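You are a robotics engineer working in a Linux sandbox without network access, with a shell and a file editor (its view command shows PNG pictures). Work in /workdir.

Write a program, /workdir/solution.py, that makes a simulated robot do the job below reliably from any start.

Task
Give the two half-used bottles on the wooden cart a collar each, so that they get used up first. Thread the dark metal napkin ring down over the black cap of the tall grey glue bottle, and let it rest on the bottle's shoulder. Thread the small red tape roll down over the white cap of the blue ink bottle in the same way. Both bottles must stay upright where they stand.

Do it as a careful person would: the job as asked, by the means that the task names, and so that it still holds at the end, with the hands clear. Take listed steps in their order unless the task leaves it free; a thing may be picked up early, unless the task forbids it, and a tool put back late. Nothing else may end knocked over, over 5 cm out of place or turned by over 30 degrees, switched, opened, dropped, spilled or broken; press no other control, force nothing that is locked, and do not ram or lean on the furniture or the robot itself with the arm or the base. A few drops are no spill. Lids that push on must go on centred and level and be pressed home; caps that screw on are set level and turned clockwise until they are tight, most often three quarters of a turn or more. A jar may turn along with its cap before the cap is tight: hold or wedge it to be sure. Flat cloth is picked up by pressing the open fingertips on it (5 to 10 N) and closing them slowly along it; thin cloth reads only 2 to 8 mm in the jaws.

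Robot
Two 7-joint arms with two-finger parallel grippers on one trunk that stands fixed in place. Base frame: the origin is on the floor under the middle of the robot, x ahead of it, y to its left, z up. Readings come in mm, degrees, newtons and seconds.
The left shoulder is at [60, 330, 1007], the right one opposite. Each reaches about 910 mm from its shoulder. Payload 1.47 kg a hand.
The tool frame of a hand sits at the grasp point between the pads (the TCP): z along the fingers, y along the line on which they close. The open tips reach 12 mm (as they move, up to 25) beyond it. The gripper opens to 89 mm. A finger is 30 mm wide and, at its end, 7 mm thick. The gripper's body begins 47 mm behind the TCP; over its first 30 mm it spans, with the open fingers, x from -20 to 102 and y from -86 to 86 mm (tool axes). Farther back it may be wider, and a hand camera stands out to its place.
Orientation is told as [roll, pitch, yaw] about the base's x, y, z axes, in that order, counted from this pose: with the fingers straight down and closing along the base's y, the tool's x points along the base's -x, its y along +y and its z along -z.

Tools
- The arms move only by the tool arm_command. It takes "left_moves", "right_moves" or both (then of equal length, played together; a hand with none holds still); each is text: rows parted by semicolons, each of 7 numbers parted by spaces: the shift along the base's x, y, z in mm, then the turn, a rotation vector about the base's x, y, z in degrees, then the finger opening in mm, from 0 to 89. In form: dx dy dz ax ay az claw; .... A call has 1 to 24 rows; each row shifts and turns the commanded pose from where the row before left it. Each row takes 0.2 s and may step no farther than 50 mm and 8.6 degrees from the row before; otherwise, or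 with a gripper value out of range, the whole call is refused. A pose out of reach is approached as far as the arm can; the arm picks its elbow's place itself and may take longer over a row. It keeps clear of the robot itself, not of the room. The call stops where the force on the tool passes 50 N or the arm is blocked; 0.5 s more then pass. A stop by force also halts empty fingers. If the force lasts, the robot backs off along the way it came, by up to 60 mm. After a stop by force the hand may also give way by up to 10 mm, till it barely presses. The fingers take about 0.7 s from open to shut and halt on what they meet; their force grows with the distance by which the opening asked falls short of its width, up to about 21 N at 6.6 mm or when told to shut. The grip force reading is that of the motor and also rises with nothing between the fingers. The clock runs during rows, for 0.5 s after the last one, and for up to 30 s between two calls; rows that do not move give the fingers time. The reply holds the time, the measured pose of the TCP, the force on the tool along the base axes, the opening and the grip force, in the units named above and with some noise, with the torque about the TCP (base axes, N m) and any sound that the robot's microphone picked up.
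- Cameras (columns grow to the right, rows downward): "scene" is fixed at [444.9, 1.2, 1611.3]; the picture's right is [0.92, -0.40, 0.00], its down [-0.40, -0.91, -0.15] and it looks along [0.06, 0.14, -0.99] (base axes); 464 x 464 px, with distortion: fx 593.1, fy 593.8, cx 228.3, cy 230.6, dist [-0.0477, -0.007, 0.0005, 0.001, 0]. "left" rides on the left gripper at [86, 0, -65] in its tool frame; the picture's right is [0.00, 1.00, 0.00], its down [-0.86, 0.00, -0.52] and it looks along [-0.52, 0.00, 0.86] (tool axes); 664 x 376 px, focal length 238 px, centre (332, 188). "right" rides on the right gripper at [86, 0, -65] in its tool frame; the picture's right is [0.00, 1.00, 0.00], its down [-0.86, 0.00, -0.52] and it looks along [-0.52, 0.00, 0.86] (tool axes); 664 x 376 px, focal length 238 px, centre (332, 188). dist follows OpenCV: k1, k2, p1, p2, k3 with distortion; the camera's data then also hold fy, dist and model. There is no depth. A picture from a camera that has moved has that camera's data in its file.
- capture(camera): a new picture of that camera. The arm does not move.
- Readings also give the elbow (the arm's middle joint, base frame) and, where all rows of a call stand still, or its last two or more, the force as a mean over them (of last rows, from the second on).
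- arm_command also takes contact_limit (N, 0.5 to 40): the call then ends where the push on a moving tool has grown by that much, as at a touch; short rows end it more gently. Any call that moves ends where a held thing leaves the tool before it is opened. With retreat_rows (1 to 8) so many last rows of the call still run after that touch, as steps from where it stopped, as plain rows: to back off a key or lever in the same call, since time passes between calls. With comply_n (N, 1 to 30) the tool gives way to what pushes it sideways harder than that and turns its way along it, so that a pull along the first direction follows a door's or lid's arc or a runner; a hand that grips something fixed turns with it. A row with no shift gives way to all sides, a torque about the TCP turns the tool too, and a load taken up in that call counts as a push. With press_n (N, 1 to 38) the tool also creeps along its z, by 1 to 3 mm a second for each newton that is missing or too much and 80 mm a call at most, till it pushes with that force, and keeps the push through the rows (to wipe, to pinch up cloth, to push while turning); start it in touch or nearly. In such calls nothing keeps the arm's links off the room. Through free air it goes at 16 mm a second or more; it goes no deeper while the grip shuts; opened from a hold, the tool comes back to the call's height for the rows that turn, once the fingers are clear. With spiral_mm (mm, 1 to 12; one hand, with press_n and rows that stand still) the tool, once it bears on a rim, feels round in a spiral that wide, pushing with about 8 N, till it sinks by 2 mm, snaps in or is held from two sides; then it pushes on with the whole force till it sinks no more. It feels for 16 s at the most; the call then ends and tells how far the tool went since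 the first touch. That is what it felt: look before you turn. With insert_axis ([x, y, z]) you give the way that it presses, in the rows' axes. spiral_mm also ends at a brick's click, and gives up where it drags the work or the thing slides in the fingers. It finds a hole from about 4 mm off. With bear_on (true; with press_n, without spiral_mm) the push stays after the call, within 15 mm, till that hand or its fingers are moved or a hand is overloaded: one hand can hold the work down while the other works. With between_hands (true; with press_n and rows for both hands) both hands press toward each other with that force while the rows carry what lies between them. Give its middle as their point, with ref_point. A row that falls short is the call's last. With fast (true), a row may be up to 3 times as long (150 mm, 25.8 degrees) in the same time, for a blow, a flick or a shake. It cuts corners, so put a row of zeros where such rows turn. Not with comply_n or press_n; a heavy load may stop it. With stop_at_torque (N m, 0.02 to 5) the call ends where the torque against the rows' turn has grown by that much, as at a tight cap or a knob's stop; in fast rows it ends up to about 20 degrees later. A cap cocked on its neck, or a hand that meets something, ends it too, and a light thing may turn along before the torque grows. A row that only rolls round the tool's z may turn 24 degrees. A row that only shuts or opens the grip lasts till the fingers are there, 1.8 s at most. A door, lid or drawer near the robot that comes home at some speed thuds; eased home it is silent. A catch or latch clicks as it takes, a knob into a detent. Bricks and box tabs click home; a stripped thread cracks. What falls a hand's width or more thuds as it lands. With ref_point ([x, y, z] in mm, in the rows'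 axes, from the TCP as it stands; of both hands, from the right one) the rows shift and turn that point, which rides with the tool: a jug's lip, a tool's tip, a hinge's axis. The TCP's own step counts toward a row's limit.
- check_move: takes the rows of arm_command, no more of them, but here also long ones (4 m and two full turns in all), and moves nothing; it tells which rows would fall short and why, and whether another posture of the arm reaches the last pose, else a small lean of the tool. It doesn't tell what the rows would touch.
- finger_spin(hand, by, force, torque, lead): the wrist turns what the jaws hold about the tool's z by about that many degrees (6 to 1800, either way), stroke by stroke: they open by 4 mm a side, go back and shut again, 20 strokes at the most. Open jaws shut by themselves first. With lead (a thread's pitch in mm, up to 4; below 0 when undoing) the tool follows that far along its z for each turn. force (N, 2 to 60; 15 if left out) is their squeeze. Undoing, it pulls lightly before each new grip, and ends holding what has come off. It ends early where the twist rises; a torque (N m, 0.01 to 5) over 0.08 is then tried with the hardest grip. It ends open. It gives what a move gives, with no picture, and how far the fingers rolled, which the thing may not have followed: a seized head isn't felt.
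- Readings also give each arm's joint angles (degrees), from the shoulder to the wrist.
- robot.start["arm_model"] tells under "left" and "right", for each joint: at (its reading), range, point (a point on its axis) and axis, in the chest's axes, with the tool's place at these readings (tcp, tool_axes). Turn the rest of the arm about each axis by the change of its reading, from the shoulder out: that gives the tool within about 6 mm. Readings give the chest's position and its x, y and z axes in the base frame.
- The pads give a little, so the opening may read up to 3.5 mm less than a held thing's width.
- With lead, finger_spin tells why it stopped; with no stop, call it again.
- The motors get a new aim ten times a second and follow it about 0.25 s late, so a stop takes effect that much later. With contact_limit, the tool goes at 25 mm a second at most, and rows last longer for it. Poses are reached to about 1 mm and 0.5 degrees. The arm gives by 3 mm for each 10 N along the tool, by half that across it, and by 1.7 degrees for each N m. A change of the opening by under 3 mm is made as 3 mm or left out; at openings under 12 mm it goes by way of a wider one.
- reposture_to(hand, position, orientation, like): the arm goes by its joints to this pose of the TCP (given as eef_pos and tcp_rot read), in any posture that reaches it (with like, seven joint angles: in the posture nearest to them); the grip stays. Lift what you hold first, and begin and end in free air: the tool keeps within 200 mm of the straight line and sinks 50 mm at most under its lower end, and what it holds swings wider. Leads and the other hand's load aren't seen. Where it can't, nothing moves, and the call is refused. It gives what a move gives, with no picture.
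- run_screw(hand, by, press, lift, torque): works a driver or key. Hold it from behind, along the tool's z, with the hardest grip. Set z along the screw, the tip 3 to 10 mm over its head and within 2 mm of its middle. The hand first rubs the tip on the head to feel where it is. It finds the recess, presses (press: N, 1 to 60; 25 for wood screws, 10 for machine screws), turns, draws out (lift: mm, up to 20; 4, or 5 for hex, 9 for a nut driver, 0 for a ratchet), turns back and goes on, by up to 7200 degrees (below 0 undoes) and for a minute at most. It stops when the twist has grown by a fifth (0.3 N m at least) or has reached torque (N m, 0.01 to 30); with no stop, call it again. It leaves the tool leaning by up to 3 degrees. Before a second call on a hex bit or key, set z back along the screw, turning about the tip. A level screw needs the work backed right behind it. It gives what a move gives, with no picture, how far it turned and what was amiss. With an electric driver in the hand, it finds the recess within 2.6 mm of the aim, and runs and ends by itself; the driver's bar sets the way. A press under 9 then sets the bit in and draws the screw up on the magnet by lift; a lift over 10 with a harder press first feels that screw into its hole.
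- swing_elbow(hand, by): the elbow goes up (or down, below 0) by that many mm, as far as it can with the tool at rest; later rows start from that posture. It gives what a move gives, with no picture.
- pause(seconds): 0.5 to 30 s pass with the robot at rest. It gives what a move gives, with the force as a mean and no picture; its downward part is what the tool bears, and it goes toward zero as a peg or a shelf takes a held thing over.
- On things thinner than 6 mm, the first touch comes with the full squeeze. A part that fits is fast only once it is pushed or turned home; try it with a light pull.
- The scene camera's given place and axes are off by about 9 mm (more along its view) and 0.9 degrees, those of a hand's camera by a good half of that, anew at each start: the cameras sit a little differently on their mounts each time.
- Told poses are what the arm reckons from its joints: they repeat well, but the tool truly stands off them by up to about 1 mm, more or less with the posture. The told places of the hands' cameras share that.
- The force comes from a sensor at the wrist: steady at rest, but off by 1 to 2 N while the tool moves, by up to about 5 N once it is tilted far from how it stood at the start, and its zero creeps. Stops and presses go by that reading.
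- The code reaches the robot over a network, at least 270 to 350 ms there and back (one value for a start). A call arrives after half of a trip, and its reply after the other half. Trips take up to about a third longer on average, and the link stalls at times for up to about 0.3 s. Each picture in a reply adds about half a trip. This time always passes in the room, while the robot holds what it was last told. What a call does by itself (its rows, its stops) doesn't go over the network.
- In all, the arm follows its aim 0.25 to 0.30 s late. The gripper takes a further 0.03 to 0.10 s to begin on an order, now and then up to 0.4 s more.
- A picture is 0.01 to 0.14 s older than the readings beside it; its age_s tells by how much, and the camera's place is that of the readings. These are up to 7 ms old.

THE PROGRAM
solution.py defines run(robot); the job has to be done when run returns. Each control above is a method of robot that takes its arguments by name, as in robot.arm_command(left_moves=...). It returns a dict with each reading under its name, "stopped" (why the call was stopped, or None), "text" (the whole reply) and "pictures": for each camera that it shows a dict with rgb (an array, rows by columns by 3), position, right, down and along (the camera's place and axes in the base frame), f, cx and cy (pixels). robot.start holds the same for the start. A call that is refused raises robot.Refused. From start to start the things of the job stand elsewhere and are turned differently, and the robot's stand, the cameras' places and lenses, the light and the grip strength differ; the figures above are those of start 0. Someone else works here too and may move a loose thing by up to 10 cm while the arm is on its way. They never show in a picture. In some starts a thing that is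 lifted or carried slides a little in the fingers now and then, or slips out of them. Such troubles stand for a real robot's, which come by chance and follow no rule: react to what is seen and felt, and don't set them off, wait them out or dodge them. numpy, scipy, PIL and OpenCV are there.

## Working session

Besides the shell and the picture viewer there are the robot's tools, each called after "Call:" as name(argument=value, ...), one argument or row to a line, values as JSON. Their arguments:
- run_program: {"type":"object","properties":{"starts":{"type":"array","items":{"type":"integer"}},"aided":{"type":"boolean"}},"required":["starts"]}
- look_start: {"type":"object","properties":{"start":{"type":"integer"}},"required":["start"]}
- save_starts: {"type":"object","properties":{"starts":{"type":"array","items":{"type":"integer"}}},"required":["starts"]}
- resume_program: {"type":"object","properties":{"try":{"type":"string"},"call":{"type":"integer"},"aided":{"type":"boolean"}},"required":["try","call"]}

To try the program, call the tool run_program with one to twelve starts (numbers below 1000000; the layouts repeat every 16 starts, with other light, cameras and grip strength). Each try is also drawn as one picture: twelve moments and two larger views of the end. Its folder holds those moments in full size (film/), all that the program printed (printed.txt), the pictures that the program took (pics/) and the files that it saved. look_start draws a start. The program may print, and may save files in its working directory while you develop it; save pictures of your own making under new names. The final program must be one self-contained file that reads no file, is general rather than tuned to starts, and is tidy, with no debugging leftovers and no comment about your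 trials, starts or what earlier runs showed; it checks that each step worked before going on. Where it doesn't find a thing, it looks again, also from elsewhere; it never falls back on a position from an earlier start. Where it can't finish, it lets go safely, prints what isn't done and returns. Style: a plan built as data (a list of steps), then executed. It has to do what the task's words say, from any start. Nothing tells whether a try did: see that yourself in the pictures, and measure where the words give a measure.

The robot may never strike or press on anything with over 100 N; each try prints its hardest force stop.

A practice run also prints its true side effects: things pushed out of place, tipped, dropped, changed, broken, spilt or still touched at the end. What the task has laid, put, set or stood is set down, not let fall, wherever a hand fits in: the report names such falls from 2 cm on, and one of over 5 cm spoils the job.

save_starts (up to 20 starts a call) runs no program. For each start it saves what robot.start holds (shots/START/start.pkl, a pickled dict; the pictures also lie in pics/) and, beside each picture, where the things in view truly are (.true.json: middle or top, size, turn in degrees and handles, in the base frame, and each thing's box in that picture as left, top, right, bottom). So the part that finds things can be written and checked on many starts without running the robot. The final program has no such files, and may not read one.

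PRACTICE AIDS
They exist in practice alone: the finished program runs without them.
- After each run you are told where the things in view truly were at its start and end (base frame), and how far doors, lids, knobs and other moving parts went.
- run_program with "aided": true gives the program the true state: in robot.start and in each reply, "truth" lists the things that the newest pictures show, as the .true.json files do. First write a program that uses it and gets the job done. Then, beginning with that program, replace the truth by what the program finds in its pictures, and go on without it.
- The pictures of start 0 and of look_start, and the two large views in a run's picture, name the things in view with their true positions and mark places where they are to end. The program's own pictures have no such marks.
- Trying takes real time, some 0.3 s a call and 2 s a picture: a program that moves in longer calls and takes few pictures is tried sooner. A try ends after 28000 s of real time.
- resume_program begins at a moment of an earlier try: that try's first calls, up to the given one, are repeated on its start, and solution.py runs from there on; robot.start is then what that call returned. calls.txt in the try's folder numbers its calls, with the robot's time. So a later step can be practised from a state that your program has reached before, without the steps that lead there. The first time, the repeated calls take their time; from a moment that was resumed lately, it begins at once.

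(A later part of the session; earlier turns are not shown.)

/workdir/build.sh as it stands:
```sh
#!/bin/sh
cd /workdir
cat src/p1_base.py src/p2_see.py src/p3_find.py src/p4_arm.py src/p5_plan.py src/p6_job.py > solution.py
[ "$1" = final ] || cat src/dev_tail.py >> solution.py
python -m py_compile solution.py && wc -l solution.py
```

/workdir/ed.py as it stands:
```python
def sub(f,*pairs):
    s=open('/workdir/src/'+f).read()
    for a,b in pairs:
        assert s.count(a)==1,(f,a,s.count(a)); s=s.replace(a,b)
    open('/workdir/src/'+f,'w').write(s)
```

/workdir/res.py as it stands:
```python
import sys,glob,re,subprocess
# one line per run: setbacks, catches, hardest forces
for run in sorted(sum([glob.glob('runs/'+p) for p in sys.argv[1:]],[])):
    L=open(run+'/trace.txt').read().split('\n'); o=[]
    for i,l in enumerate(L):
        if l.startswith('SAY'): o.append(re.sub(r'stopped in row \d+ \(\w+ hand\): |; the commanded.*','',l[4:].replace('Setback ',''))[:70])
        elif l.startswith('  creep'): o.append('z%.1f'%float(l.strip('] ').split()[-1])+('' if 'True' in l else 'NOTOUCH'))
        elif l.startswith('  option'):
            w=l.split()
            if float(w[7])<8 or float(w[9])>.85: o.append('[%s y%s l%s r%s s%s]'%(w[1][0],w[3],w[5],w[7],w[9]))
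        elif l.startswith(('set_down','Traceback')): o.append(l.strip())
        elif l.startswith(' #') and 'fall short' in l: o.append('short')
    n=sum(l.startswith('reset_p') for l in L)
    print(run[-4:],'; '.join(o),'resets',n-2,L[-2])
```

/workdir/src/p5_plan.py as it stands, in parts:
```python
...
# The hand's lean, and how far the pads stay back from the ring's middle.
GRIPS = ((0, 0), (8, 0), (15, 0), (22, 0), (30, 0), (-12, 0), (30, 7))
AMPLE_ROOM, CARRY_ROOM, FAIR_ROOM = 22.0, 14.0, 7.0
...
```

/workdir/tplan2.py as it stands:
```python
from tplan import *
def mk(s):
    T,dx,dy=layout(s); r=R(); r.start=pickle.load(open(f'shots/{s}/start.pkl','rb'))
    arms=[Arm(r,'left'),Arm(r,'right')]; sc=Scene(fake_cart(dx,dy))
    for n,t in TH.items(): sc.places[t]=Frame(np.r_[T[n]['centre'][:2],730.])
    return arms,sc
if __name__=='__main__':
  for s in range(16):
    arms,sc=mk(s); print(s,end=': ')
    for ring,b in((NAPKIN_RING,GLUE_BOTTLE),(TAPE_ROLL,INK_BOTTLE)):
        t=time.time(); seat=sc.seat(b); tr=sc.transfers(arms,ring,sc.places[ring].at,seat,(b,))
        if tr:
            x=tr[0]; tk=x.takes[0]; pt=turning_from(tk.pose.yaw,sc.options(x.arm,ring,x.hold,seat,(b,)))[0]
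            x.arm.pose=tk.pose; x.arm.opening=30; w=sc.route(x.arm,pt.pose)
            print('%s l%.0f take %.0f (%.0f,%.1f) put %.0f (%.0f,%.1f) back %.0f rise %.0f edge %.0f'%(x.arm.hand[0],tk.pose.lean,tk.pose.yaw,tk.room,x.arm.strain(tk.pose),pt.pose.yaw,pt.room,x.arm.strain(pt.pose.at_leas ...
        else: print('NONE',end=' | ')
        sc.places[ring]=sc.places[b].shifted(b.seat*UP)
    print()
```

```bash
cd /workdir && python - <<'E'
from ed import sub
sub('p5_plan.py',('GRIPS = ((0, 0), (8, 0), (15, 0), (22, 0), (30, 0), (-12, 0), (30, 7))','GRIPS = ((0, 0), (8, 0), (15, 0), (22, 0), (30, 0), (-12, 0), (0, 7), (15, 11), (22, 11), (30, 7), (-25, 7))'))
E
./build.sh; python tplan2.py | cut -c1-150 | sed -n '4p;6,7p'
```

```text
1427 solution.py
3: l l22 take -10 (32,0.3) put 0 (60,0.0) back 0 rise 0 edge 75 | NONE | 
5: r l30 take 0 (9,0.1) put 0 (31,0.2) back 20 rise 0 edge 160 | l l30 take 10 (21,0.1) put 10 (96,0.0) back 0 rise 0 edge 21 | 
6: l l-0 take -10 (14,0.6) put -10 (87,0.2) back 0 rise 0 edge 70 | l l30 take 10 (108,0.0) put 10 (4,0.6) back 20 rise 0 edge 81 | 
```

Call:
run_program(
  starts=[1107,1110,1113,1116,1117,1118,1119,1128],
)

```text
start 1107: the program ran to its end; ended at 125 s after 64 calls; force stops 0; side effects: none; picture: runs/014_start1107/film.png
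truly, at the start (base frame, mm): napkin ring middle [664.0, -109.0, 739.0], turned 9.0 degrees; glue bottle middle [723.0, 48.0, 792.0], turned -49.0 degrees; paper tape roll middle [717.0, 186.0, 737.0], turned -168.0 degrees; ink bottle middle [723.0, -163.0, 777.0], turned -98.0 degrees; flat gift bag middle [674.0, -372.0, 754.0], turned -84.0 degrees; flat gift bag middle [670.0, -372.0, 747.0], turned -95.0 degrees; flat gift bag middle [671.0, -367.0, 740.0], turned -92.0 degrees
truly, at the end (base frame, mm): napkin ring middle [722.0, 48.0, 836.0], turned 19.0 degrees; glue bottle middle [723.0, 48.0, 792.0], turned -49.0 degrees; paper tape roll middle [722.0, -163.0, 812.0], turned -177.0 degrees; ink bottle middle [723.0, -163.0, 777.0], turned -98.0 degrees; flat gift bag middle [674.0, -372.0, 754.0], turned -84.0 degrees; flat gift bag middle [670.0, -372.0, 747.0], turned -95.0 degrees; flat gift bag middle [671.0, -367.0, 740.0], turned -92.0 degrees; flat gift bag middle [672.0, -371.0, 733.0], turned -84.0 degrees
truly, parts that move: cart pull out tray slides from 0 (shut) to 260 (open) mm: 0 at the start, 0 to 0 on the way, 0 at the end

start 1110: the program ran to its end; ended at 132 s after 63 calls; force stops 0; side effects: none; picture: runs/014_start1110/film.png
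truly, at the start (base frame, mm): napkin ring middle [680.0, 42.0, 739.0], turned -146.0 degrees; glue bottle middle [607.0, -4.0, 792.0], turned 103.0 degrees; paper tape roll middle [621.0, 234.0, 737.0], turned -59.0 degrees; ink bottle middle [743.0, -35.0, 777.0], turned 29.0 degrees; flat gift bag middle [624.0, -322.0, 754.0], turned -84.0 degrees; card box lid middle [835.0, -145.0, 911.0], turned -90.0 degrees; gift card middle [835.0, -190.0, 930.0], turned -100.0 degrees; flat gift bag middle [620.0, -322.0, 747.0], turned -95.0 degrees; flat gift bag middle [621.0, -317.0, 740.0], turned -92.0 degrees; flat gift bag middle [622.0, -321.0, 733.0], turned -84.0 degrees
truly, at the end (base frame, mm): napkin ring middle [607.0, -4.0, 836.0], turned -155.0 degrees; glue bottle middle [607.0, -4.0, 792.0], turned 103.0 degrees; paper tape roll middle [743.0, -36.0, 812.0], turned -48.0 degrees; ink bottle middle [743.0, -35.0, 777.0], turned 29.0 degrees; flat gift bag middle [624.0, -322.0, 754.0], turned -84.0 degrees; flat gift bag middle [620.0, -322.0, 747.0], turned -95.0 degrees; flat gift bag middle [621.0, -317.0, 740.0], turned -92.0 degrees; flat gift bag middle [622.0, -321.0, 733.0], turned -84.0 degrees

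start 1113: the program ran to its end; ended at 129 s after 65 calls; force stops 0; side effects: none; picture: runs/014_start1113/film.png
truly, at the start (base frame, mm): napkin ring middle [742.0, 38.0, 739.0], turned -15.0 degrees; glue bottle middle [755.0, 163.0, 792.0], turned 145.0 degrees; paper tape roll middle [610.0, 180.0, 737.0], turned 170.0 degrees; ink bottle middle [776.0, -177.0, 777.0], turned 179.0 degrees
truly, at the end (base frame, mm): napkin ring middle [755.0, 162.0, 836.0], turned -1.0 degrees; glue bottle middle [755.0, 163.0, 792.0], turned 145.0 degrees; paper tape roll middle [776.0, -178.0, 812.0], turned 148.0 degrees; ink bottle middle [776.0, -177.0, 777.0], turned 179.0 degrees; flat gift bag middle [674.0, -372.0, 754.0], turned -84.0 degrees; flat gift bag middle [670.0, -372.0, 747.0], turned -95.0 degrees; flat gift bag middle [671.0, -367.0, 740.0], turned -92.0 degrees; flat gift bag middle [672.0, -371.0, 733.0], turned -84.0 degrees
truly, parts that move: cart pull out tray slides from 0 (shut) to 260 (open) mm: 0 at the start, 0 to 0 on the way, 0 at the end

start 1116: the program ran to its end; ended at 128 s after 64 calls; force stops 0; side effects: none; picture: runs/014_start1116/film.png
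truly, at the start (base frame, mm): napkin ring middle [658.0, -128.0, 739.0], turned -13.0 degrees; glue bottle middle [508.0, -81.0, 792.0], turned 118.0 degrees; paper tape roll middle [511.0, 178.0, 737.0], turned -147.0 degrees; ink bottle middle [493.0, 51.0, 777.0], turned -122.0 degrees; small keepsake box lid middle [820.0, 100.0, 945.0], turned -90.0 degrees; small keepsake box middle [820.0, 100.0, 907.0], turned -90.0 degrees; keepsake box lid middle [815.0, 100.0, 836.0], turned -90.0 degrees; keepsake box middle [815.0, 100.0, 790.0], turned -90.0 degrees; booklet middle [613.0, 16.0, 653.0], turned -177.0 degrees
truly, at the end (base frame, mm): napkin ring middle [508.0, -80.0, 836.0], turned -3.0 degrees; glue bottle middle [508.0, -81.0, 792.0], turned 118.0 degrees; paper tape roll middle [493.0, 51.0, 812.0], turned -148.0 degrees; ink bottle middle [493.0, 51.0, 777.0], turned -122.0 degrees; flat gift bag middle [574.0, -372.0, 754.0], turned -84.0 degrees; flat gift bag middle [570.0, -372.0, 747.0], turned -95.0 degrees; flat gift bag middle [571.0, -367.0, 740.0], turned -92.0 degrees; flat gift bag middle [572.0, -371.0, 733.0], turned -84.0 degrees; gift card middle [785.0, -240.0, 930.0], turned -100.0 degrees; card box lid middle [785.0, -195.0, 911.0], turned -90.0 degrees
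truly, parts that move: cart pull out tray slides from 0 (shut) to 260 (open) mm: 0 at the start, 0 to 0 on the way, 0 at the end

start 1117: the program ran to its end; ended at 123 s after 61 calls; force stops 0; side effects: none; picture: runs/014_start1117/film.png
truly, at the start (base frame, mm): napkin ring middle [585.0, -160.0, 739.0], turned 78.0 degrees; glue bottle middle [661.0, -169.0, 792.0], turned 27.0 degrees; paper tape roll middle [572.0, -9.0, 737.0], turned 87.0 degrees; ink bottle middle [665.0, -6.0, 777.0], turned -111.0 degrees; flat gift bag middle [624.0, -372.0, 754.0], turned -84.0 degrees; flat gift bag middle [620.0, -372.0, 747.0], turned -95.0 degrees; small keepsake box lid middle [870.0, 100.0, 945.0], turned -90.0 degrees; flat gift bag middle [621.0, -367.0, 740.0], turned -92.0 degrees; booklet middle [663.0, 16.0, 653.0], turned -177.0 degrees; flat gift bag middle [622.0, -371.0, 733.0], turned -84.0 degrees; small keepsake box middle [870.0, 100.0, 907.0], turned -90.0 degrees; keepsake box lid middle [865.0, 100.0, 836.0], turned -90.0 degrees
truly, at the end (base frame, mm): napkin ring middle [662.0, -169.0, 836.0], turned 79.0 degrees; glue bottle middle [661.0, -169.0, 792.0], turned 27.0 degrees; paper tape roll middle [665.0, -6.0, 812.0], turned 87.0 degrees; ink bottle middle [665.0, -6.0, 777.0], turned -111.0 degrees; flat gift bag middle [624.0, -372.0, 754.0], turned -84.0 degrees; flat gift bag middle [620.0, -372.0, 747.0], turned -95.0 degrees; flat gift bag middle [621.0, -367.0, 740.0], turned -92.0 degrees; flat gift bag middle [622.0, -371.0, 733.0], turned -84.0 degrees
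truly, parts that move: cart pull out tray slides from 0 (shut) to 260 (open) mm: 0 at the start, 0 to 0 on the way, 0 at the end

start 1118: the program ran to its end; ended at 123 s after 59 calls; force stops 0; side effects: ring tipped; ring was dropped, not set down; picture: runs/014_start1118/film.png
truly, at the start (base frame, mm): napkin ring middle [671.0, -24.0, 739.0], turned -141.0 degrees; glue bottle middle [741.0, -96.0, 792.0], turned -26.0 degrees; paper tape roll middle [622.0, 57.0, 737.0], turned -65.0 degrees; ink bottle middle [711.0, 190.0, 777.0], turned 134.0 degrees
truly, at the end (base frame, mm): napkin ring middle [787.0, -56.0, 739.0], turned -105.0 degrees; glue bottle middle [741.0, -96.0, 792.0], turned -26.0 degrees; paper tape roll middle [711.0, 189.0, 812.0], turned -57.0 degrees; ink bottle middle [711.0, 190.0, 777.0], turned 134.0 degrees; flat gift bag middle [674.0, -322.0, 754.0], turned -84.0 degrees; flat gift bag middle [670.0, -322.0, 747.0], turned -95.0 degrees; flat gift bag middle [671.0, -317.0, 740.0], turned -92.0 degrees; flat gift bag middle [672.0, -321.0, 733.0], turned -84.0 degrees
truly, parts that move: cart pull out tray slides from 0 (shut) to 260 (open) mm: 0 at the start, 0 to 0 on the way, 0 at the end
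thread the napkin ring onto the glue bottle: Setback: stopped in row 10 (right hand): the held thing left the tool; the commanded pose is now the measured one
the napkin ring has slipped out of the fingers
thread the napkin ring onto the glue bottle: Impasse: no hand can take the napkin ring to the glue bottle
thread the napkin ring onto the glue bottle: Impasse: no hand can take the napkin ring to the glue bottle
NOT DONE: thread the napkin ring onto the glue bottle

start 1119: the program ran to its end; ended at 113 s after 50 calls; force stops 0; side effects: none; picture: runs/014_start1119/film.png
truly, at the start (base frame, mm): napkin ring middle [617.0, -159.0, 739.0], turned 145.0 degrees; glue bottle middle [629.0, -88.0, 792.0], turned 0.0 degrees; paper tape roll middle [643.0, -13.0, 737.0], turned 89.0 degrees; ink bottle middle [527.0, 25.0, 777.0], turned 3.0 degrees; flat gift bag middle [574.0, -372.0, 754.0], turned -84.0 degrees; flat gift bag middle [570.0, -372.0, 747.0], turned -95.0 degrees; flat gift bag middle [571.0, -367.0, 740.0], turned -92.0 degrees; small keepsake box lid middle [820.0, 100.0, 945.0], turned -90.0 degrees; flat gift bag middle [572.0, -371.0, 733.0], turned -84.0 degrees; gift card middle [785.0, -240.0, 930.0], turned -100.0 degrees; card box lid middle [785.0, -195.0, 911.0], turned -90.0 degrees; small keepsake box middle [820.0, 100.0, 907.0], turned -90.0 degrees; keepsake box lid middle [815.0, 100.0, 836.0], turned -90.0 degrees
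truly, at the end (base frame, mm): napkin ring middle [693.0, -132.0, 739.0], turned 146.0 degrees; glue bottle middle [629.0, -88.0, 792.0], turned 0.0 degrees; paper tape roll middle [527.0, 25.0, 812.0], turned 89.0 degrees; ink bottle middle [527.0, 25.0, 777.0], turned 3.0 degrees; flat gift bag middle [574.0, -372.0, 754.0], turned -84.0 degrees; flat gift bag middle [570.0, -372.0, 747.0], turned -95.0 degrees; flat gift bag middle [571.0, -367.0, 740.0], turned -92.0 degrees; flat gift bag middle [572.0, -371.0, 733.0], turned -84.0 degrees; gift card middle [785.0, -240.0, 930.0], turned -100.0 degrees; card box lid middle [785.0, -195.0, 911.0], turned -90.0 degrees; envelope middle [602.0, -283.0, 661.0], turned -178.0 degrees
truly, parts that move: cart pull out tray slides from 0 (shut) to 260 (open) mm: 0 at the start, 0 to 0 on the way, 0 at the end
thread the napkin ring onto the glue bottle: Setback: things no longer stand as they did
thread the napkin ring onto the glue bottle: Impasse: no hand can take the napkin ring to the glue bottle
thread the napkin ring onto the glue bottle: Impasse: no hand can take the napkin ring to the glue bottle
NOT DONE: thread the napkin ring onto the glue bottle

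start 1128: the program ran to its end; ended at 160 s after 76 calls; force stops 0; side effects: none; picture: runs/014_start1128/film.png
truly, at the start (base frame, mm): napkin ring middle [654.0, -142.0, 739.0], turned -21.0 degrees; glue bottle middle [547.0, 41.0, 792.0], turned -178.0 degrees; paper tape roll middle [612.0, 42.0, 737.0], turned 143.0 degrees; ink bottle middle [694.0, 189.0, 777.0], turned 21.0 degrees; flat gift bag middle [624.0, -372.0, 754.0], turned -84.0 degrees; flat gift bag middle [620.0, -372.0, 747.0], turned -95.0 degrees; flat gift bag middle [621.0, -367.0, 740.0], turned -92.0 degrees; flat gift bag middle [622.0, -371.0, 733.0], turned -84.0 degrees; card box lid middle [835.0, -195.0, 911.0], turned -90.0 degrees; gift card middle [835.0, -240.0, 930.0], turned -100.0 degrees; envelope middle [652.0, -283.0, 661.0], turned -178.0 degrees; magazine middle [656.0, -281.0, 658.0], turned 178.0 degrees; magazine middle [651.0, -277.0, 653.0], turned -177.0 degrees; booklet middle [657.0, -282.0, 647.0], turned -178.0 degrees
truly, at the end (base frame, mm): napkin ring middle [547.0, 41.0, 836.0], turned -28.0 degrees; glue bottle middle [547.0, 41.0, 792.0], turned -178.0 degrees; paper tape roll middle [695.0, 188.0, 812.0], turned -46.0 degrees; ink bottle middle [694.0, 189.0, 777.0], turned 21.0 degrees; flat gift bag middle [624.0, -372.0, 754.0], turned -84.0 degrees; flat gift bag middle [620.0, -372.0, 747.0], turned -95.0 degrees; flat gift bag middle [621.0, -367.0, 740.0], turned -92.0 degrees; flat gift bag middle [622.0, -371.0, 733.0], turned -84.0 degrees
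truly, parts that move: cart pull out tray slides from 0 (shut) to 260 (open) mm: 0 at the start, 0 to 0 on the way, 0 at the end
thread the napkin ring onto the glue bottle: Setback: the napkin ring is not in sight
```

```bash
cd /workdir && python res.py '014*'; python brief.py '014*' | grep -oE "(SLIP|F#|STOP)[^]]*\]"
```

```text
1107 z826.4; z802.6 resets 0 cpu 9
1110 z826.9; [l y20 l30 r6 s0.7]; z804.3 resets 0 cpu 14
1113 z827.4; z804.3 resets 0 cpu 10
1116 z827.9; z804.0 resets 0 cpu 11
1117 z827.4; z803.7 resets 0 cpu 10
1118 the held thing left the tool; Impasse no hand can take the napkin ring to the glue bottle; z803.0; Impasse no hand can take the napkin ring to the glue bottle resets 0 cpu 16
1119 things no longer stand as they did; Impasse no hand can take the napkin ring to the glue bottle; z805.2; Impasse no hand can take the napkin ring to the glue bottle resets 0 cpu 12
1128 the napkin ring is not in sight; z827.3; z805.3 resets 1 cpu 13
SLIP#32[724.5, -81.1, 895.9]
```

```bash
cd /workdir && ls && wc -l src/*.py && cat build.sh && cat src/p1_base.py src/p2_see.py
```

```text
E.npy
__pycache__
ba.py
brief.py
build.sh
cal.pkl
common_x.py
crop.py
data.py
ed.py
fing0.py
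fing1.py
geo0.py
geo1.py
geo2.py
lib.py
m.png
m2.png
m_hand.png
m_scene.png
mkcal.py
mont.py
obs.pkl
outline.py
pics
replay.py
res.py
runs
shots
solution.py
src
src_v1
start0
summ.py
t1.py
t1110.py
t2.py
t3.py
t4.py
t5.py
tbias.py
tcart.py
tcart2.py
tdrop.py
tfeas.py
tfeas2.py
tmoved.py
tplan.py
tplan2.py
tsee.py
tshape.py
tshare.py
   17 src/dev_drop.py
   28 src/dev_edge.py
   61 src/dev_tail.py
   21 src/eng0.py
  182 src/p1_base.py
  297 src/p2_see.py
  102 src/p3_find.py
  118 src/p4_arm.py
  253 src/p5_plan.py
  414 src/p6_job.py
  131 src/vision.py
 1624 total
#!/bin/sh
cd /workdir
cat src/p1_base.py src/p2_see.py src/p3_find.py src/p4_arm.py src/p5_plan.py src/p6_job.py > solution.py
[ "$1" = final ] || cat src/dev_tail.py >> solution.py
python -m py_compile solution.py && wc -l solution.py
"""Thread the napkin ring over the glue bottle's cap and the tape roll over the ink bottle's cap.

Lengths are in mm, angles in degrees, places in the base frame unless a name says otherwise.
"""
from contextlib import suppress
from dataclasses import dataclass, field, replace
from functools import cached_property, lru_cache
from itertools import product

import cv2
import numpy as np
from scipy import ndimage
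from scipy.spatial.transform import Rotation

UP = np.array([0.0, 0.0, 1.0])
CART_TOP = 730.0
FINGERS_DOWN = np.diag([-1.0, 1.0, -1.0])


class Setback(Exception):
    """A step did not work out; the message tells what was seen or felt."""


class Impasse(Setback):
    """A setback that beginning again would not mend."""


# ---------------------------------------------------------------- the things

@dataclass(frozen=True)
class Thing:
    """A round thing: its outer profile as (radius, height) from foot to top, and its hole."""
    name: str
    profile: tuple
    bore: float = 0.0      # radius of a ring's hole
    seat: float = 0.0      # height at which a collar's foot rests on a bottle
    colour: str = ""
    cap_colour: str = ""

    @property
    def radius(self):
        return self.profile[0][0]

    @property
    def height(self):
        return self.profile[-1][1]

    @property
    def corners(self):
        """Points around each circle of the profile."""
        around = spokes(np.radians(np.arange(0, 360, 20)))
        return np.vstack([radius * around + height * UP for radius, height in self.profile])


NAPKIN_RING = Thing("napkin ring", ((17.95, 0), (17.95, 18.15)), bore=15.15, colour="olive")
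TAPE_ROLL = Thing("tape roll", ((21.65, 0), (21.65, 14.85)), bore=14.4, colour="red")
GLUE_BOTTLE = Thing("glue bottle", ((20.9, 3.2), (20.8, 89.1), (12.4, 99.1), (11.95, 124.1)),
                    seat=97.0, colour="grey", cap_colour="black")
INK_BOTTLE = Thing("ink bottle", ((17.0, 2.2), (16.75, 66.8), (10.5, 75.0), (10.1, 93.6)),
                   seat=74.0, colour="blue", cap_colour="white")
THINGS = (GLUE_BOTTLE, INK_BOTTLE, TAPE_ROLL, NAPKIN_RING)
BOTTLE_FOR = {NAPKIN_RING: GLUE_BOTTLE, TAPE_ROLL: INK_BOTTLE}


# ---------------------------------------------------------------- geometry

def turn(vector):
    return Rotation.from_rotvec(vector, degrees=True).as_matrix()


def unit(vectors):
    return vectors / np.maximum(np.linalg.norm(vectors, axis=-1, keepdims=True), 1e-9)


def grid(*axes):
    return np.stack(np.meshgrid(*axes, indexing="ij"), -1).reshape(-1, len(axes))


def spokes(angles):
    return np.stack([np.cos(angles), np.sin(angles), np.zeros_like(angles)], -1)


@dataclass(frozen=True, eq=False)
class Frame:
    """A place with axes (as columns). a @ b is b, given in a, seen from a's parent."""
    at: np.ndarray
    axes: np.ndarray = field(default_factory=lambda: np.eye(3))

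    def __matmul__(self, other):
        return Frame(self.out(other.at), self.axes @ other.axes)

    def inverse(self):
        return Frame(-self.at @ self.axes, self.axes.T)

    def out(self, points):
        return points @ self.axes.T + self.at

    def into(self, points):
        return (points - self.at) @ self.axes

    def shifted(self, by):
        return Frame(self.at + by, self.axes)


@dataclass(frozen=True, eq=False)
class Pose:
    """A pose of the tool: fingers down, its top leaning toward its camera, then turned by yaw."""
    at: np.ndarray
    yaw: float = 0.0
    lean: float = 0.0

    @cached_property
    def frame(self):
        return Frame(self.at, turn(self.yaw * UP) @ turn([0, -self.lean, 0]) @ FINGERS_DOWN)

    def shifted(self, by):
        return Pose(self.at + by, self.yaw, self.lean)

    def at_least(self, height):
        return self.shifted(max(height - self.at[2], 0) * UP)

    def is_like(self, other):
        return (np.linalg.norm((self.at - other.at)[:2]) < 15
                and abs(self.yaw - other.yaw) < 25 and abs(self.lean - other.lean) < 10)

    def way_to(self, goal, step, angle):
        """Evenly spaced poses from here to the goal, at most step and angle apart."""
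        swing = np.hypot(goal.yaw - self.yaw, goal.lean - self.lean)
        count = int(np.ceil(max(np.linalg.norm(goal.at - self.at) / step, swing / angle) - 1e-3))
        return [Pose(self.at + k * (goal.at - self.at), self.yaw + k * (goal.yaw - self.yaw),
                     self.lean + k * (goal.lean - self.lean)) for k in np.arange(1, count + 1) / count]


def way_through(poses, step, angle):
    return [pose for start, goal in zip(poses, poses[1:]) for pose in start.way_to(goal, step, angle)]


def contains(thing, points, margin=0.0):
    """Which points, given in the thing's own frame, lie in it."""
    radius, height = np.hypot(points[..., 0], points[..., 1]), points[..., 2]
    radii, heights = np.transpose(thing.profile)
    return ((height > -margin) & (height < thing.height + margin)
            & (radius < np.interp(height, heights, radii) + margin)
            & (radius >= thing.bore - margin if thing.bore else True))


def outline(thing, eye):
    """Points and tangents of the edges that the thing shows to an eye, all in its own frame."""
    around = spokes(np.linspace(0, 2 * np.pi, 60, endpoint=False))
    corners = [(thing.bore, 0), *thing.profile, (thing.bore, thing.height)]
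    corners += corners[:1] if thing.bore else []
    corners = np.array(corners, float)
    normals = unit(np.diff(corners, axis=0)[:, ::-1] * [1, -1])
    points, tangents = [], []
    for k in range(1, len(corners) - (0 if thing.bore else 1)):
        circle = corners[k, 0] * around + corners[k, 1] * UP
        before, after = (np.sum((n[0] * around + n[1] * UP) * (eye - circle), 1) > 0
                         for n in (normals[k - 1], normals[k % len(normals)]))
        cap_foot = not thing.bore and k == len(corners) - 3
        shown = before & after if cap_foot else before != after
        points.append(circle[shown])
        tangents.append(np.cross(UP, around[shown]))
    distance, bearing = np.hypot(eye[0], eye[1]), np.arctan2(eye[1], eye[0])
    for (r0, z0), (r1, z1), normal in zip(thing.profile, thing.profile[1:], normals[1:]):
        cosine = (r0 - normal[1] * (eye[2] - z0) / normal[0]) / max(distance, 1e-6)
        if abs(cosine) < 1:
            count = int(np.clip((z1 - z0) / 2, 3, 20))
            for side in spokes(bearing + np.arccos(cosine) * np.array([1, -1])):
                line = np.linspace(r0 * side + z0 * UP, r1 * side + z1 * UP, count + 2)[1:-1]
                points.append(line)
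                tangents.append(np.tile(unit(line[1] - line[0]), (count, 1)))
    return np.vstack(points), np.vstack(tangents)


def hidden(points, eye, thing, frame, margin):
    """Which points the thing, standing at frame, hides from the eye."""
    start, ray = frame.into(points), unit(frame.into(eye) - frame.into(points))
    nearest = np.sum((thing.height / 2 * UP - start) * ray, 1)
    size = np.hypot(thing.radius, thing.height / 2) + max(margin, 0)
    steps = nearest[:, None] + np.arange(-size, size, 1.5)
    inside = contains(thing, start[:, None] + steps[..., None] * ray[:, None], margin)
    return (inside & (steps > 0)).any(1)


# ---------------------------------------------------------------- the hand's shape

def fingertip(gap):
    """How far the fingertips reach beyond the TCP at this opening."""
    return 24.6 - 13.0 * (gap / 89.0) ** 2


def finger_blocks(gap):
    """Pads and their links as blocks (low corner, high corner) in the tool frame."""
    side, tip = gap / 2, fingertip(gap)
    blocks = np.array([[[-15.5, side, tip - 38], [15.5, side + 7.5, tip]],
                       [[-10, side, tip - 48], [10, side + 14, tip - 8]],
                       [[-15, side - 4, tip - 62], [15, side + 24, tip - 40]],
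                       [[-12, side, tip - 78], [12, side + 38, tip - 56]],
                       [[-9, 30, -90], [9, side + 48, tip - 66]]])
    return np.vstack([blocks, blocks * [1, -1, 1]])


def block_points(block, spacing):
    """Points spread over the faces of a block."""
    points = grid(*(np.linspace(a, b, max(2, int(abs(b - a) / spacing) + 1)) for a, b in zip(*block)))
    return points[(np.isclose(points, block[0]) | np.isclose(points, block[1])).any(1)]


@lru_cache(None)
def hand_points(gap):
    """Points all over the hand in the tool frame: fingers, body, camera and wrist."""
    body = np.array([[[-29, -52, -85], [29, 52, -47]], [[-38, -52, -150], [38, 52, -85]],
                     [[-58, -19, -127], [-30, 19, -83]], [[30, -16, -135], [90, 16, -85]],
                     [[70, -16, -105], [110, 16, -52]]], float)
    wrist = [56 * spokes(np.radians(np.arange(0, 360, 20))) - depth * UP for depth in range(150, 300, 20)]
    return np.vstack([block_points(block, 11) for block in (*finger_blocks(gap), *body)] + wrist)


# ---------------------------------------------------------------- pictures

CAMERA_MOUNT = Frame(np.array([86.0, 0.0, -65.0]),
                     unit(np.array([[0, 1, 0], [-0.856, 0, -0.517], [-0.517, 0, 0.856]])).T)
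# Straight edges of an open finger that its camera sees; y counts from the pad's face.
FINGER_EDGES = (((-14.5, -0.2, 6.5), (-14.5, -0.2, -22.5), 24), ((11.0, -0.2, 11.0), (-11.0, -0.2, 11.0), 14),
                ((14.8, 6.0, 10.9), (14.8, 2.5, 10.9), 4), ((16.1, 6.3, -1.5), (16.1, 6.3, 8.5), 10),
                ((7.9, 13.4, -22.5), (7.9, 13.4, -7.5), 16))
# Mean and spread of (log brightness, log green/red, log blue/red), counted from the cart's wood.
COLOURS = {"wood": ((-0.1, 0.0, 0.0), (0.45, 0.08, 0.17)),
           "olive": ((-0.8, 0.15, 0.28), (0.52, 0.12, 0.23)),
           "red": ((-0.3, -0.65, -0.24), (0.7, 0.22, 0.28)),
           "grey": ((0.55, 0.38, 0.80), (0.45, 0.10, 0.20)),
           "black": ((-0.35, 0.35, 0.72), (0.3, 0.08, 0.18)),
           "blue": ((0.05, 0.70, 1.65), (0.6, 0.28, 0.42)),
           "white": ((0.95, 0.38, 0.76), (0.3, 0.09, 0.17)),
           "dark green": ((-0.4, 0.48, 0.77), (0.35, 0.08, 0.16))}
CONTRAST = np.array([[0.33, 0.33, 0.33], [1.2, -1.2, 0], [0.5, 0.5, -1.0]], np.float32).T


def sample(image, pixels):
    """The image's values at fractional pixel places, in an array of any shape."""
    flat = pixels.reshape(-1, 2).astype(np.float32)
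    padded = np.concatenate([flat, np.zeros((512 - len(flat) % 512, 2), np.float32)])
    values = cv2.remap(image, padded.reshape(-1, 512, 2), None, cv2.INTER_LINEAR,
                       borderMode=cv2.BORDER_REPLICATE)
    channels = image.shape[2:]
    return values.reshape(-1, *channels)[:len(flat)].reshape(*pixels.shape[:-1], *channels)


class Picture:
    """A picture with its lens; points are given in the camera's frame."""

    def __init__(self, rgb, lens):
        self.image = rgb.astype(np.float32)
        self.focal, self.centre = lens["f"], np.array([lens["cx"], lens["cy"]]) - 0.5

    def project(self, points):
        return self.focal * points[..., :2] / np.maximum(points[..., 2:], 5.0) + self.centre

    def within(self, pixels):
        rows, columns = self.image.shape[:2]
        return (pixels > 3).all(-1) & (pixels < [columns - 4, rows - 4]).all(-1)

    def normals(self, points, tangents):
        return unit(self.project(points + 0.1 * tangents) - self.project(points))[:, ::-1] * [-1, 1]

    def nearest_edges(self, pixels, normals, reach):
        """For each pixel, how far along its normal the likeliest edge lies, and how clear it is."""
        steps = np.arange(-reach - 1.5, reach + 1.6, 0.5)
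        lines = pixels[:, None] + steps[:, None] * normals[:, None]
        colours = sum(sample(self.image, lines + k * normals[:, None, ::-1] * [1, -1]) for k in (-1, 0, 1)) / 3
        change = np.linalg.norm((colours[:, 4:] - colours[:, :-4]) @ CONTRAST, axis=-1)
        change /= colours.mean((1, 2))[:, None] + 20
        before, here, after, steps = change[:, :-2], change[:, 1:-1], change[:, 2:], steps[3:-3]
        peaks = np.where((here >= before) & (here > after), here, 0)
        best = np.arange(len(pixels)), np.argmax(np.sqrt(peaks) * np.exp(-0.5 * (steps / reach) ** 2), 1)
        bend = np.minimum(before[best] - 2 * here[best] + after[best], -1e-6)
        offsets = steps[best[1]] + np.clip(0.25 * (before[best] - after[best]) / bend, -0.5, 0.5)
        return offsets, np.clip((peaks[best] - 0.04) / 0.14, 0, 1)

    def fit(self, edges, guess, slack, reaches=(5, 3, 2, 2)):
        """Move a body till its edges lie on the picture's. Gives its frame and the share that fits.

        edges(frame) gives visible points and tangents in the body's own frame; slack is the
        likely error of the guess along and about the body's axes.
        """
        frame, total, stiffness = guess, np.zeros(6), 1 / np.maximum(slack, 1e-3) ** 2
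        for reach in reaches:
            points, tangents = edges(frame)
            if len(points) < 15:
                return frame, 0.0
            pixels = self.project(frame.out(points))
            normals = self.normals(frame.out(points), tangents @ frame.axes.T)
            offsets, clarity = self.nearest_edges(pixels, normals, reach)
            motions = [*np.eye(3), *(np.cross(axis, points) for axis in np.radians(np.eye(3)))]
            slopes = np.stack([np.sum((self.project(frame.out(points + 0.01 * m)) - pixels) * normals, 1) * 100
                               for m in motions], 1)
            step = np.zeros(6)
            for scale in reach * np.array([1, 0.5, 0.3, 0.25, 0.25]):
                weighted = slopes.T * clarity / (1 + ((offsets - slopes @ step) / scale) ** 2)
                step = np.linalg.solve(weighted @ slopes + np.diag(stiffness), weighted @ offsets - stiffness * total)
            total += step
            frame = guess @ Frame(total[:3], turn(total[3:]))
        return frame, float(np.mean(clarity * (np.abs(offsets - slopes @ step) < 1.1)))


def camera_mount(pictures, gap):
    """Where a hand's camera sits in the tool frame, from the outline of its open fingers."""
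    picture = Picture(np.max([p["rgb"] for p in pictures], 0), pictures[0])
    points, tangents = [], []
    for side in (1, -1):
        for start, end, count in FINGER_EDGES:
            line = (np.linspace(start, end, count) + [0, gap / 2, 0]) * [1, side, 1]
            points.append(line)
            tangents.append(np.tile(side * unit(line[1] - line[0]), (count, 1)))
    points, tangents = np.vstack(points), np.vstack(tangents)
    tool = CAMERA_MOUNT.inverse()
    outward = 3 * picture.normals(tool.out(points), tangents @ tool.axes.T)
    light = np.log(picture.image.mean(2) + 10)
    light = np.minimum(light, np.percentile(light, 40))
    shifts = grid(np.arange(-15, 15.1, 1.5), np.arange(-15, 15.1, 1.5), np.arange(-27, 27.1, 3))
    pixels = picture.project(tool.out(points) + shifts[:, None])
    contrast = (sample(light, pixels + outward) - sample(light, pixels - outward)) * picture.within(pixels)

    def edges(frame):
        shown = picture.within(picture.project(frame.out(points)))
        return points[shown], tangents[shown]

    tool, support = picture.fit(edges, tool.shifted(shifts[np.argmax(contrast.mean(1))]), [9, 9, 9, 1.5, 1.5, 1.5])
    return tool.inverse(), support


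class View(Picture):
    """A hand camera's picture, placed in the base frame."""

    def __init__(self, picture, tool, gap, mount, wood):
        super().__init__(picture["rgb"], picture)
        self.tool, self.camera, self.wood = tool, tool @ mount, wood
        logs = np.log(cv2.GaussianBlur(self.image, (0, 0), 0.8) + 6)
        self.tint = np.dstack([logs.mean(2), logs[..., 1] - logs[..., 0], logs[..., 2] - logs[..., 0]])
        self.covered = np.zeros(logs.shape[:2], np.uint8)
        for block in finger_blocks(gap):
            self.cover(tool.out(block_points(block, np.inf)))

    def pixels(self, points):
        return self.project(self.camera.into(points))

    def cover(self, corners):
        """From now on, leave out the part of the picture that a convex body with these corners takes up."""
        hull = cv2.convexHull(self.pixels(corners).round().astype(np.int32))
        self.covered |= cv2.dilate(cv2.fillConvexPoly(np.zeros_like(self.covered), hull, 1), np.ones((7, 7), np.uint8))

    def shows(self, points, others=(), fingers=True):
        """Which points are in the picture, hidden neither by the fingers nor by the other things."""
        pixels = self.pixels(points)
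        shown = self.within(pixels)
        if fingers:
            shown &= sample(self.covered, pixels) == 0
        for thing, frame in others:
            shown &= ~hidden(points, self.camera.at, thing, frame, 1.5)
        return shown

    def likeness(self, colour, points):
        """From 0 to 1: how much the picture has that colour at these points."""
        mean, spread = np.float32(COLOURS[colour])
        distance = np.sum(((sample(self.tint, self.pixels(points)) - self.wood - mean) / spread) ** 2, -1)
        return 1 / (1 + (distance / 2.5) ** 3)

    def edges(self, thing, frame, others, fingers=True):
        """The visible edge points and tangents of a thing at frame, and the share that nothing covers."""
        points, tangents = outline(thing, frame.into(self.camera.at))
        facing = ~hidden(frame.out(points), self.camera.at, thing, frame, -0.3)
        shown = facing & self.shows(frame.out(points), others, fingers)
        return points[shown], tangents[shown], shown.sum() / max(facing.sum(), 1)

    def locate(self, thing, guess, slack, others=(), fingers=True):
        """Fit the thing's outline near the guess. Gives its frame and the share of the outline that fits."""
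        frame, support = self.fit(lambda f: self.edges(thing, self.camera @ f, others, fingers)[:2],
                                  self.camera.inverse() @ guess, slack)
        return self.camera @ frame, support

    def colour_match(self, thing, feet, others=()):
        """For each place of the foot, from 0 to 1: how well the colours suit the upright thing."""
        toward = unit((self.camera.at - feet) * [1, 1, 0])
        axes = np.stack([toward, np.cross(UP, toward), np.broadcast_to(UP, toward.shape)], 1)
        around, front = spokes(np.radians(np.arange(0, 360, 36))), spokes(np.radians([-60, -30, 0, 30, 60]))
        if thing.bore:
            top = around * (thing.radius + thing.bore) / 2 + thing.height * UP
            parts = [(thing.colour, np.vstack([top, front * (thing.radius - 1) + thing.height / 2 * UP])),
                     ("wood", around * (thing.radius + 12) + thing.height / 2 * UP)]
        else:
            body = front * (thing.radius - 2)
            parts = [(thing.cap_colour, around * thing.profile[-1][0] * 0.7 + (thing.height - 2) * UP),
                     (thing.colour, np.vstack([body + (thing.profile[1][1] - drop) * UP for drop in (0, 10)])),
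                     ("wood", front * (thing.radius + 10))]
        match = np.ones(len(feet))
        for colour, offsets in parts:
            points = feet[:, None] + offsets @ axes
            shown = self.shows(points.reshape(-1, 3), others).reshape(len(feet), -1)
            match *= (np.sum(self.likeness(colour, points) * shown, 1) + 0.3) / (shown.sum(1) + 1)
        return match ** (1 / len(parts))


def wood_tint(views):
    """The tint of the cart's wood, which fills most of the middle of these views."""
    points = grid(np.arange(590, 710, 6.0), np.arange(-150, 150, 6.0), [CART_TOP])
    return np.median(np.vstack([sample(view.tint, view.pixels(points[view.shows(points)])) for view in views]), 0)


# ---------------------------------------------------------------- the cart

class Cart:
    """A map of the cart's top: the row of tall boxes at its back and the flat bags on it."""
    CELL = 3.0
    XS, YS = np.arange(420.0, 961.0, CELL), np.arange(-345.0, 346.0, CELL)
    BOX_HEIGHT, LID_OVERHANG, BAG_HEIGHT = 240.0, 3.0, 30.0
    DEPTH = 240.0      # of the bare wood in front of the nearest box

    def __init__(self, views):
        self.cells = grid(self.XS, self.YS, [CART_TOP])

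        def merged(measure, unseen, height=0.0):
            points = self.cells + height * UP
            seen = np.array([view.shows(points) for view in views])
            total = np.sum(seen * [measure(view, points) for view in views], 0)
            return ((total + 0.1 * unseen) / (seen.sum(0) + 0.1)).reshape(len(self.XS), -1)

        self.wood = merged(lambda view, points: view.likeness("wood", points), 0.5)
        pale = merged(lambda view, points: (sample(view.tint, view.pixels(points))[:, 2] > view.wood[2] + 0.22)
                      * (1 - view.likeness("dark green", points)), 0.0)
        bags = merged(lambda view, points: view.likeness("dark green", points), 0.5, self.BAG_HEIGHT)
        self.back = self.find_back(pale)
        self.to_boxes = self.signed_distance(self.XS[:, None] >= self.back - self.LID_OVERHANG)
        self.to_bags = self.signed_distance(self.largest_patch(ndimage.binary_opening(bags > 0.6, np.ones((15, 15)))))

    def find_back(self, pale):
        """For each y, the x at which the wood ends at the foot of the boxes: a line with few steps."""
        def mean_over(layer, first, last):
            padded = np.pad(layer, ((40, 40), (0, 0)), mode="edge")
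            return np.mean([padded[40 + k:40 + k + len(layer)] for k in range(first, last + 1)], 0)

        foot = (np.sqrt(mean_over(self.wood, -2, -1) * mean_over(pale, 0, 1))
                * mean_over(self.wood, -12, -1) * mean_over(pale * (1 - self.wood), 0, 40) ** 2).T
        jumps = np.abs(self.XS[:, None] - self.XS)
        price = np.minimum(jumps, 6.0 + 0.05 * jumps)
        totals = [foot[0]]
        for column in foot[1:]:
            totals.append(column + np.max(totals[-1] - price, 1))
        line = [totals[-1].argmax()]
        for total in totals[-2::-1]:
            line.append(np.argmax(total - price[line[-1]]))
        if totals[-1].max() < 12:
            raise Setback("the boxes at the back of the cart were not made out")
        return ndimage.minimum_filter1d(self.XS[line[::-1]] - self.CELL / 2, 7)

    @staticmethod
    def largest_patch(mask):
        patch = np.zeros(mask.shape, np.uint8)
        contours = cv2.findContours(np.uint8(mask), cv2.RETR_EXTERNAL, cv2.CHAIN_APPROX_SIMPLE)[0]
        if contours:
            cv2.fillConvexPoly(patch, cv2.convexHull(max(contours, key=cv2.contourArea)), 1)
        return patch > 0

    def signed_distance(self, taken):
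        if not taken.any():
            return np.full(taken.shape, 500.0)
        outside, inside = ndimage.distance_transform_edt(~taken), ndimage.distance_transform_edt(taken)
        return np.where(taken, 0.5 - inside, outside - 0.5) * self.CELL

    def read(self, layer, points):
        return sample(np.float32(layer), (points[..., 1::-1] - [self.YS[0], self.XS[0]]) / self.CELL)

    def places_for(self, thing):
        return self.cells[self.read(self.to_boxes, self.cells) > thing.radius - 10]

    def gaps(self, points):
        """For the boxes and for the bags: how far the points lie beside them and above them."""
        height = points[:, 2] - CART_TOP
        return [(self.read(self.to_boxes, points), height - self.BOX_HEIGHT),
                (self.read(self.to_bags, points), height - self.BAG_HEIGHT)]
```

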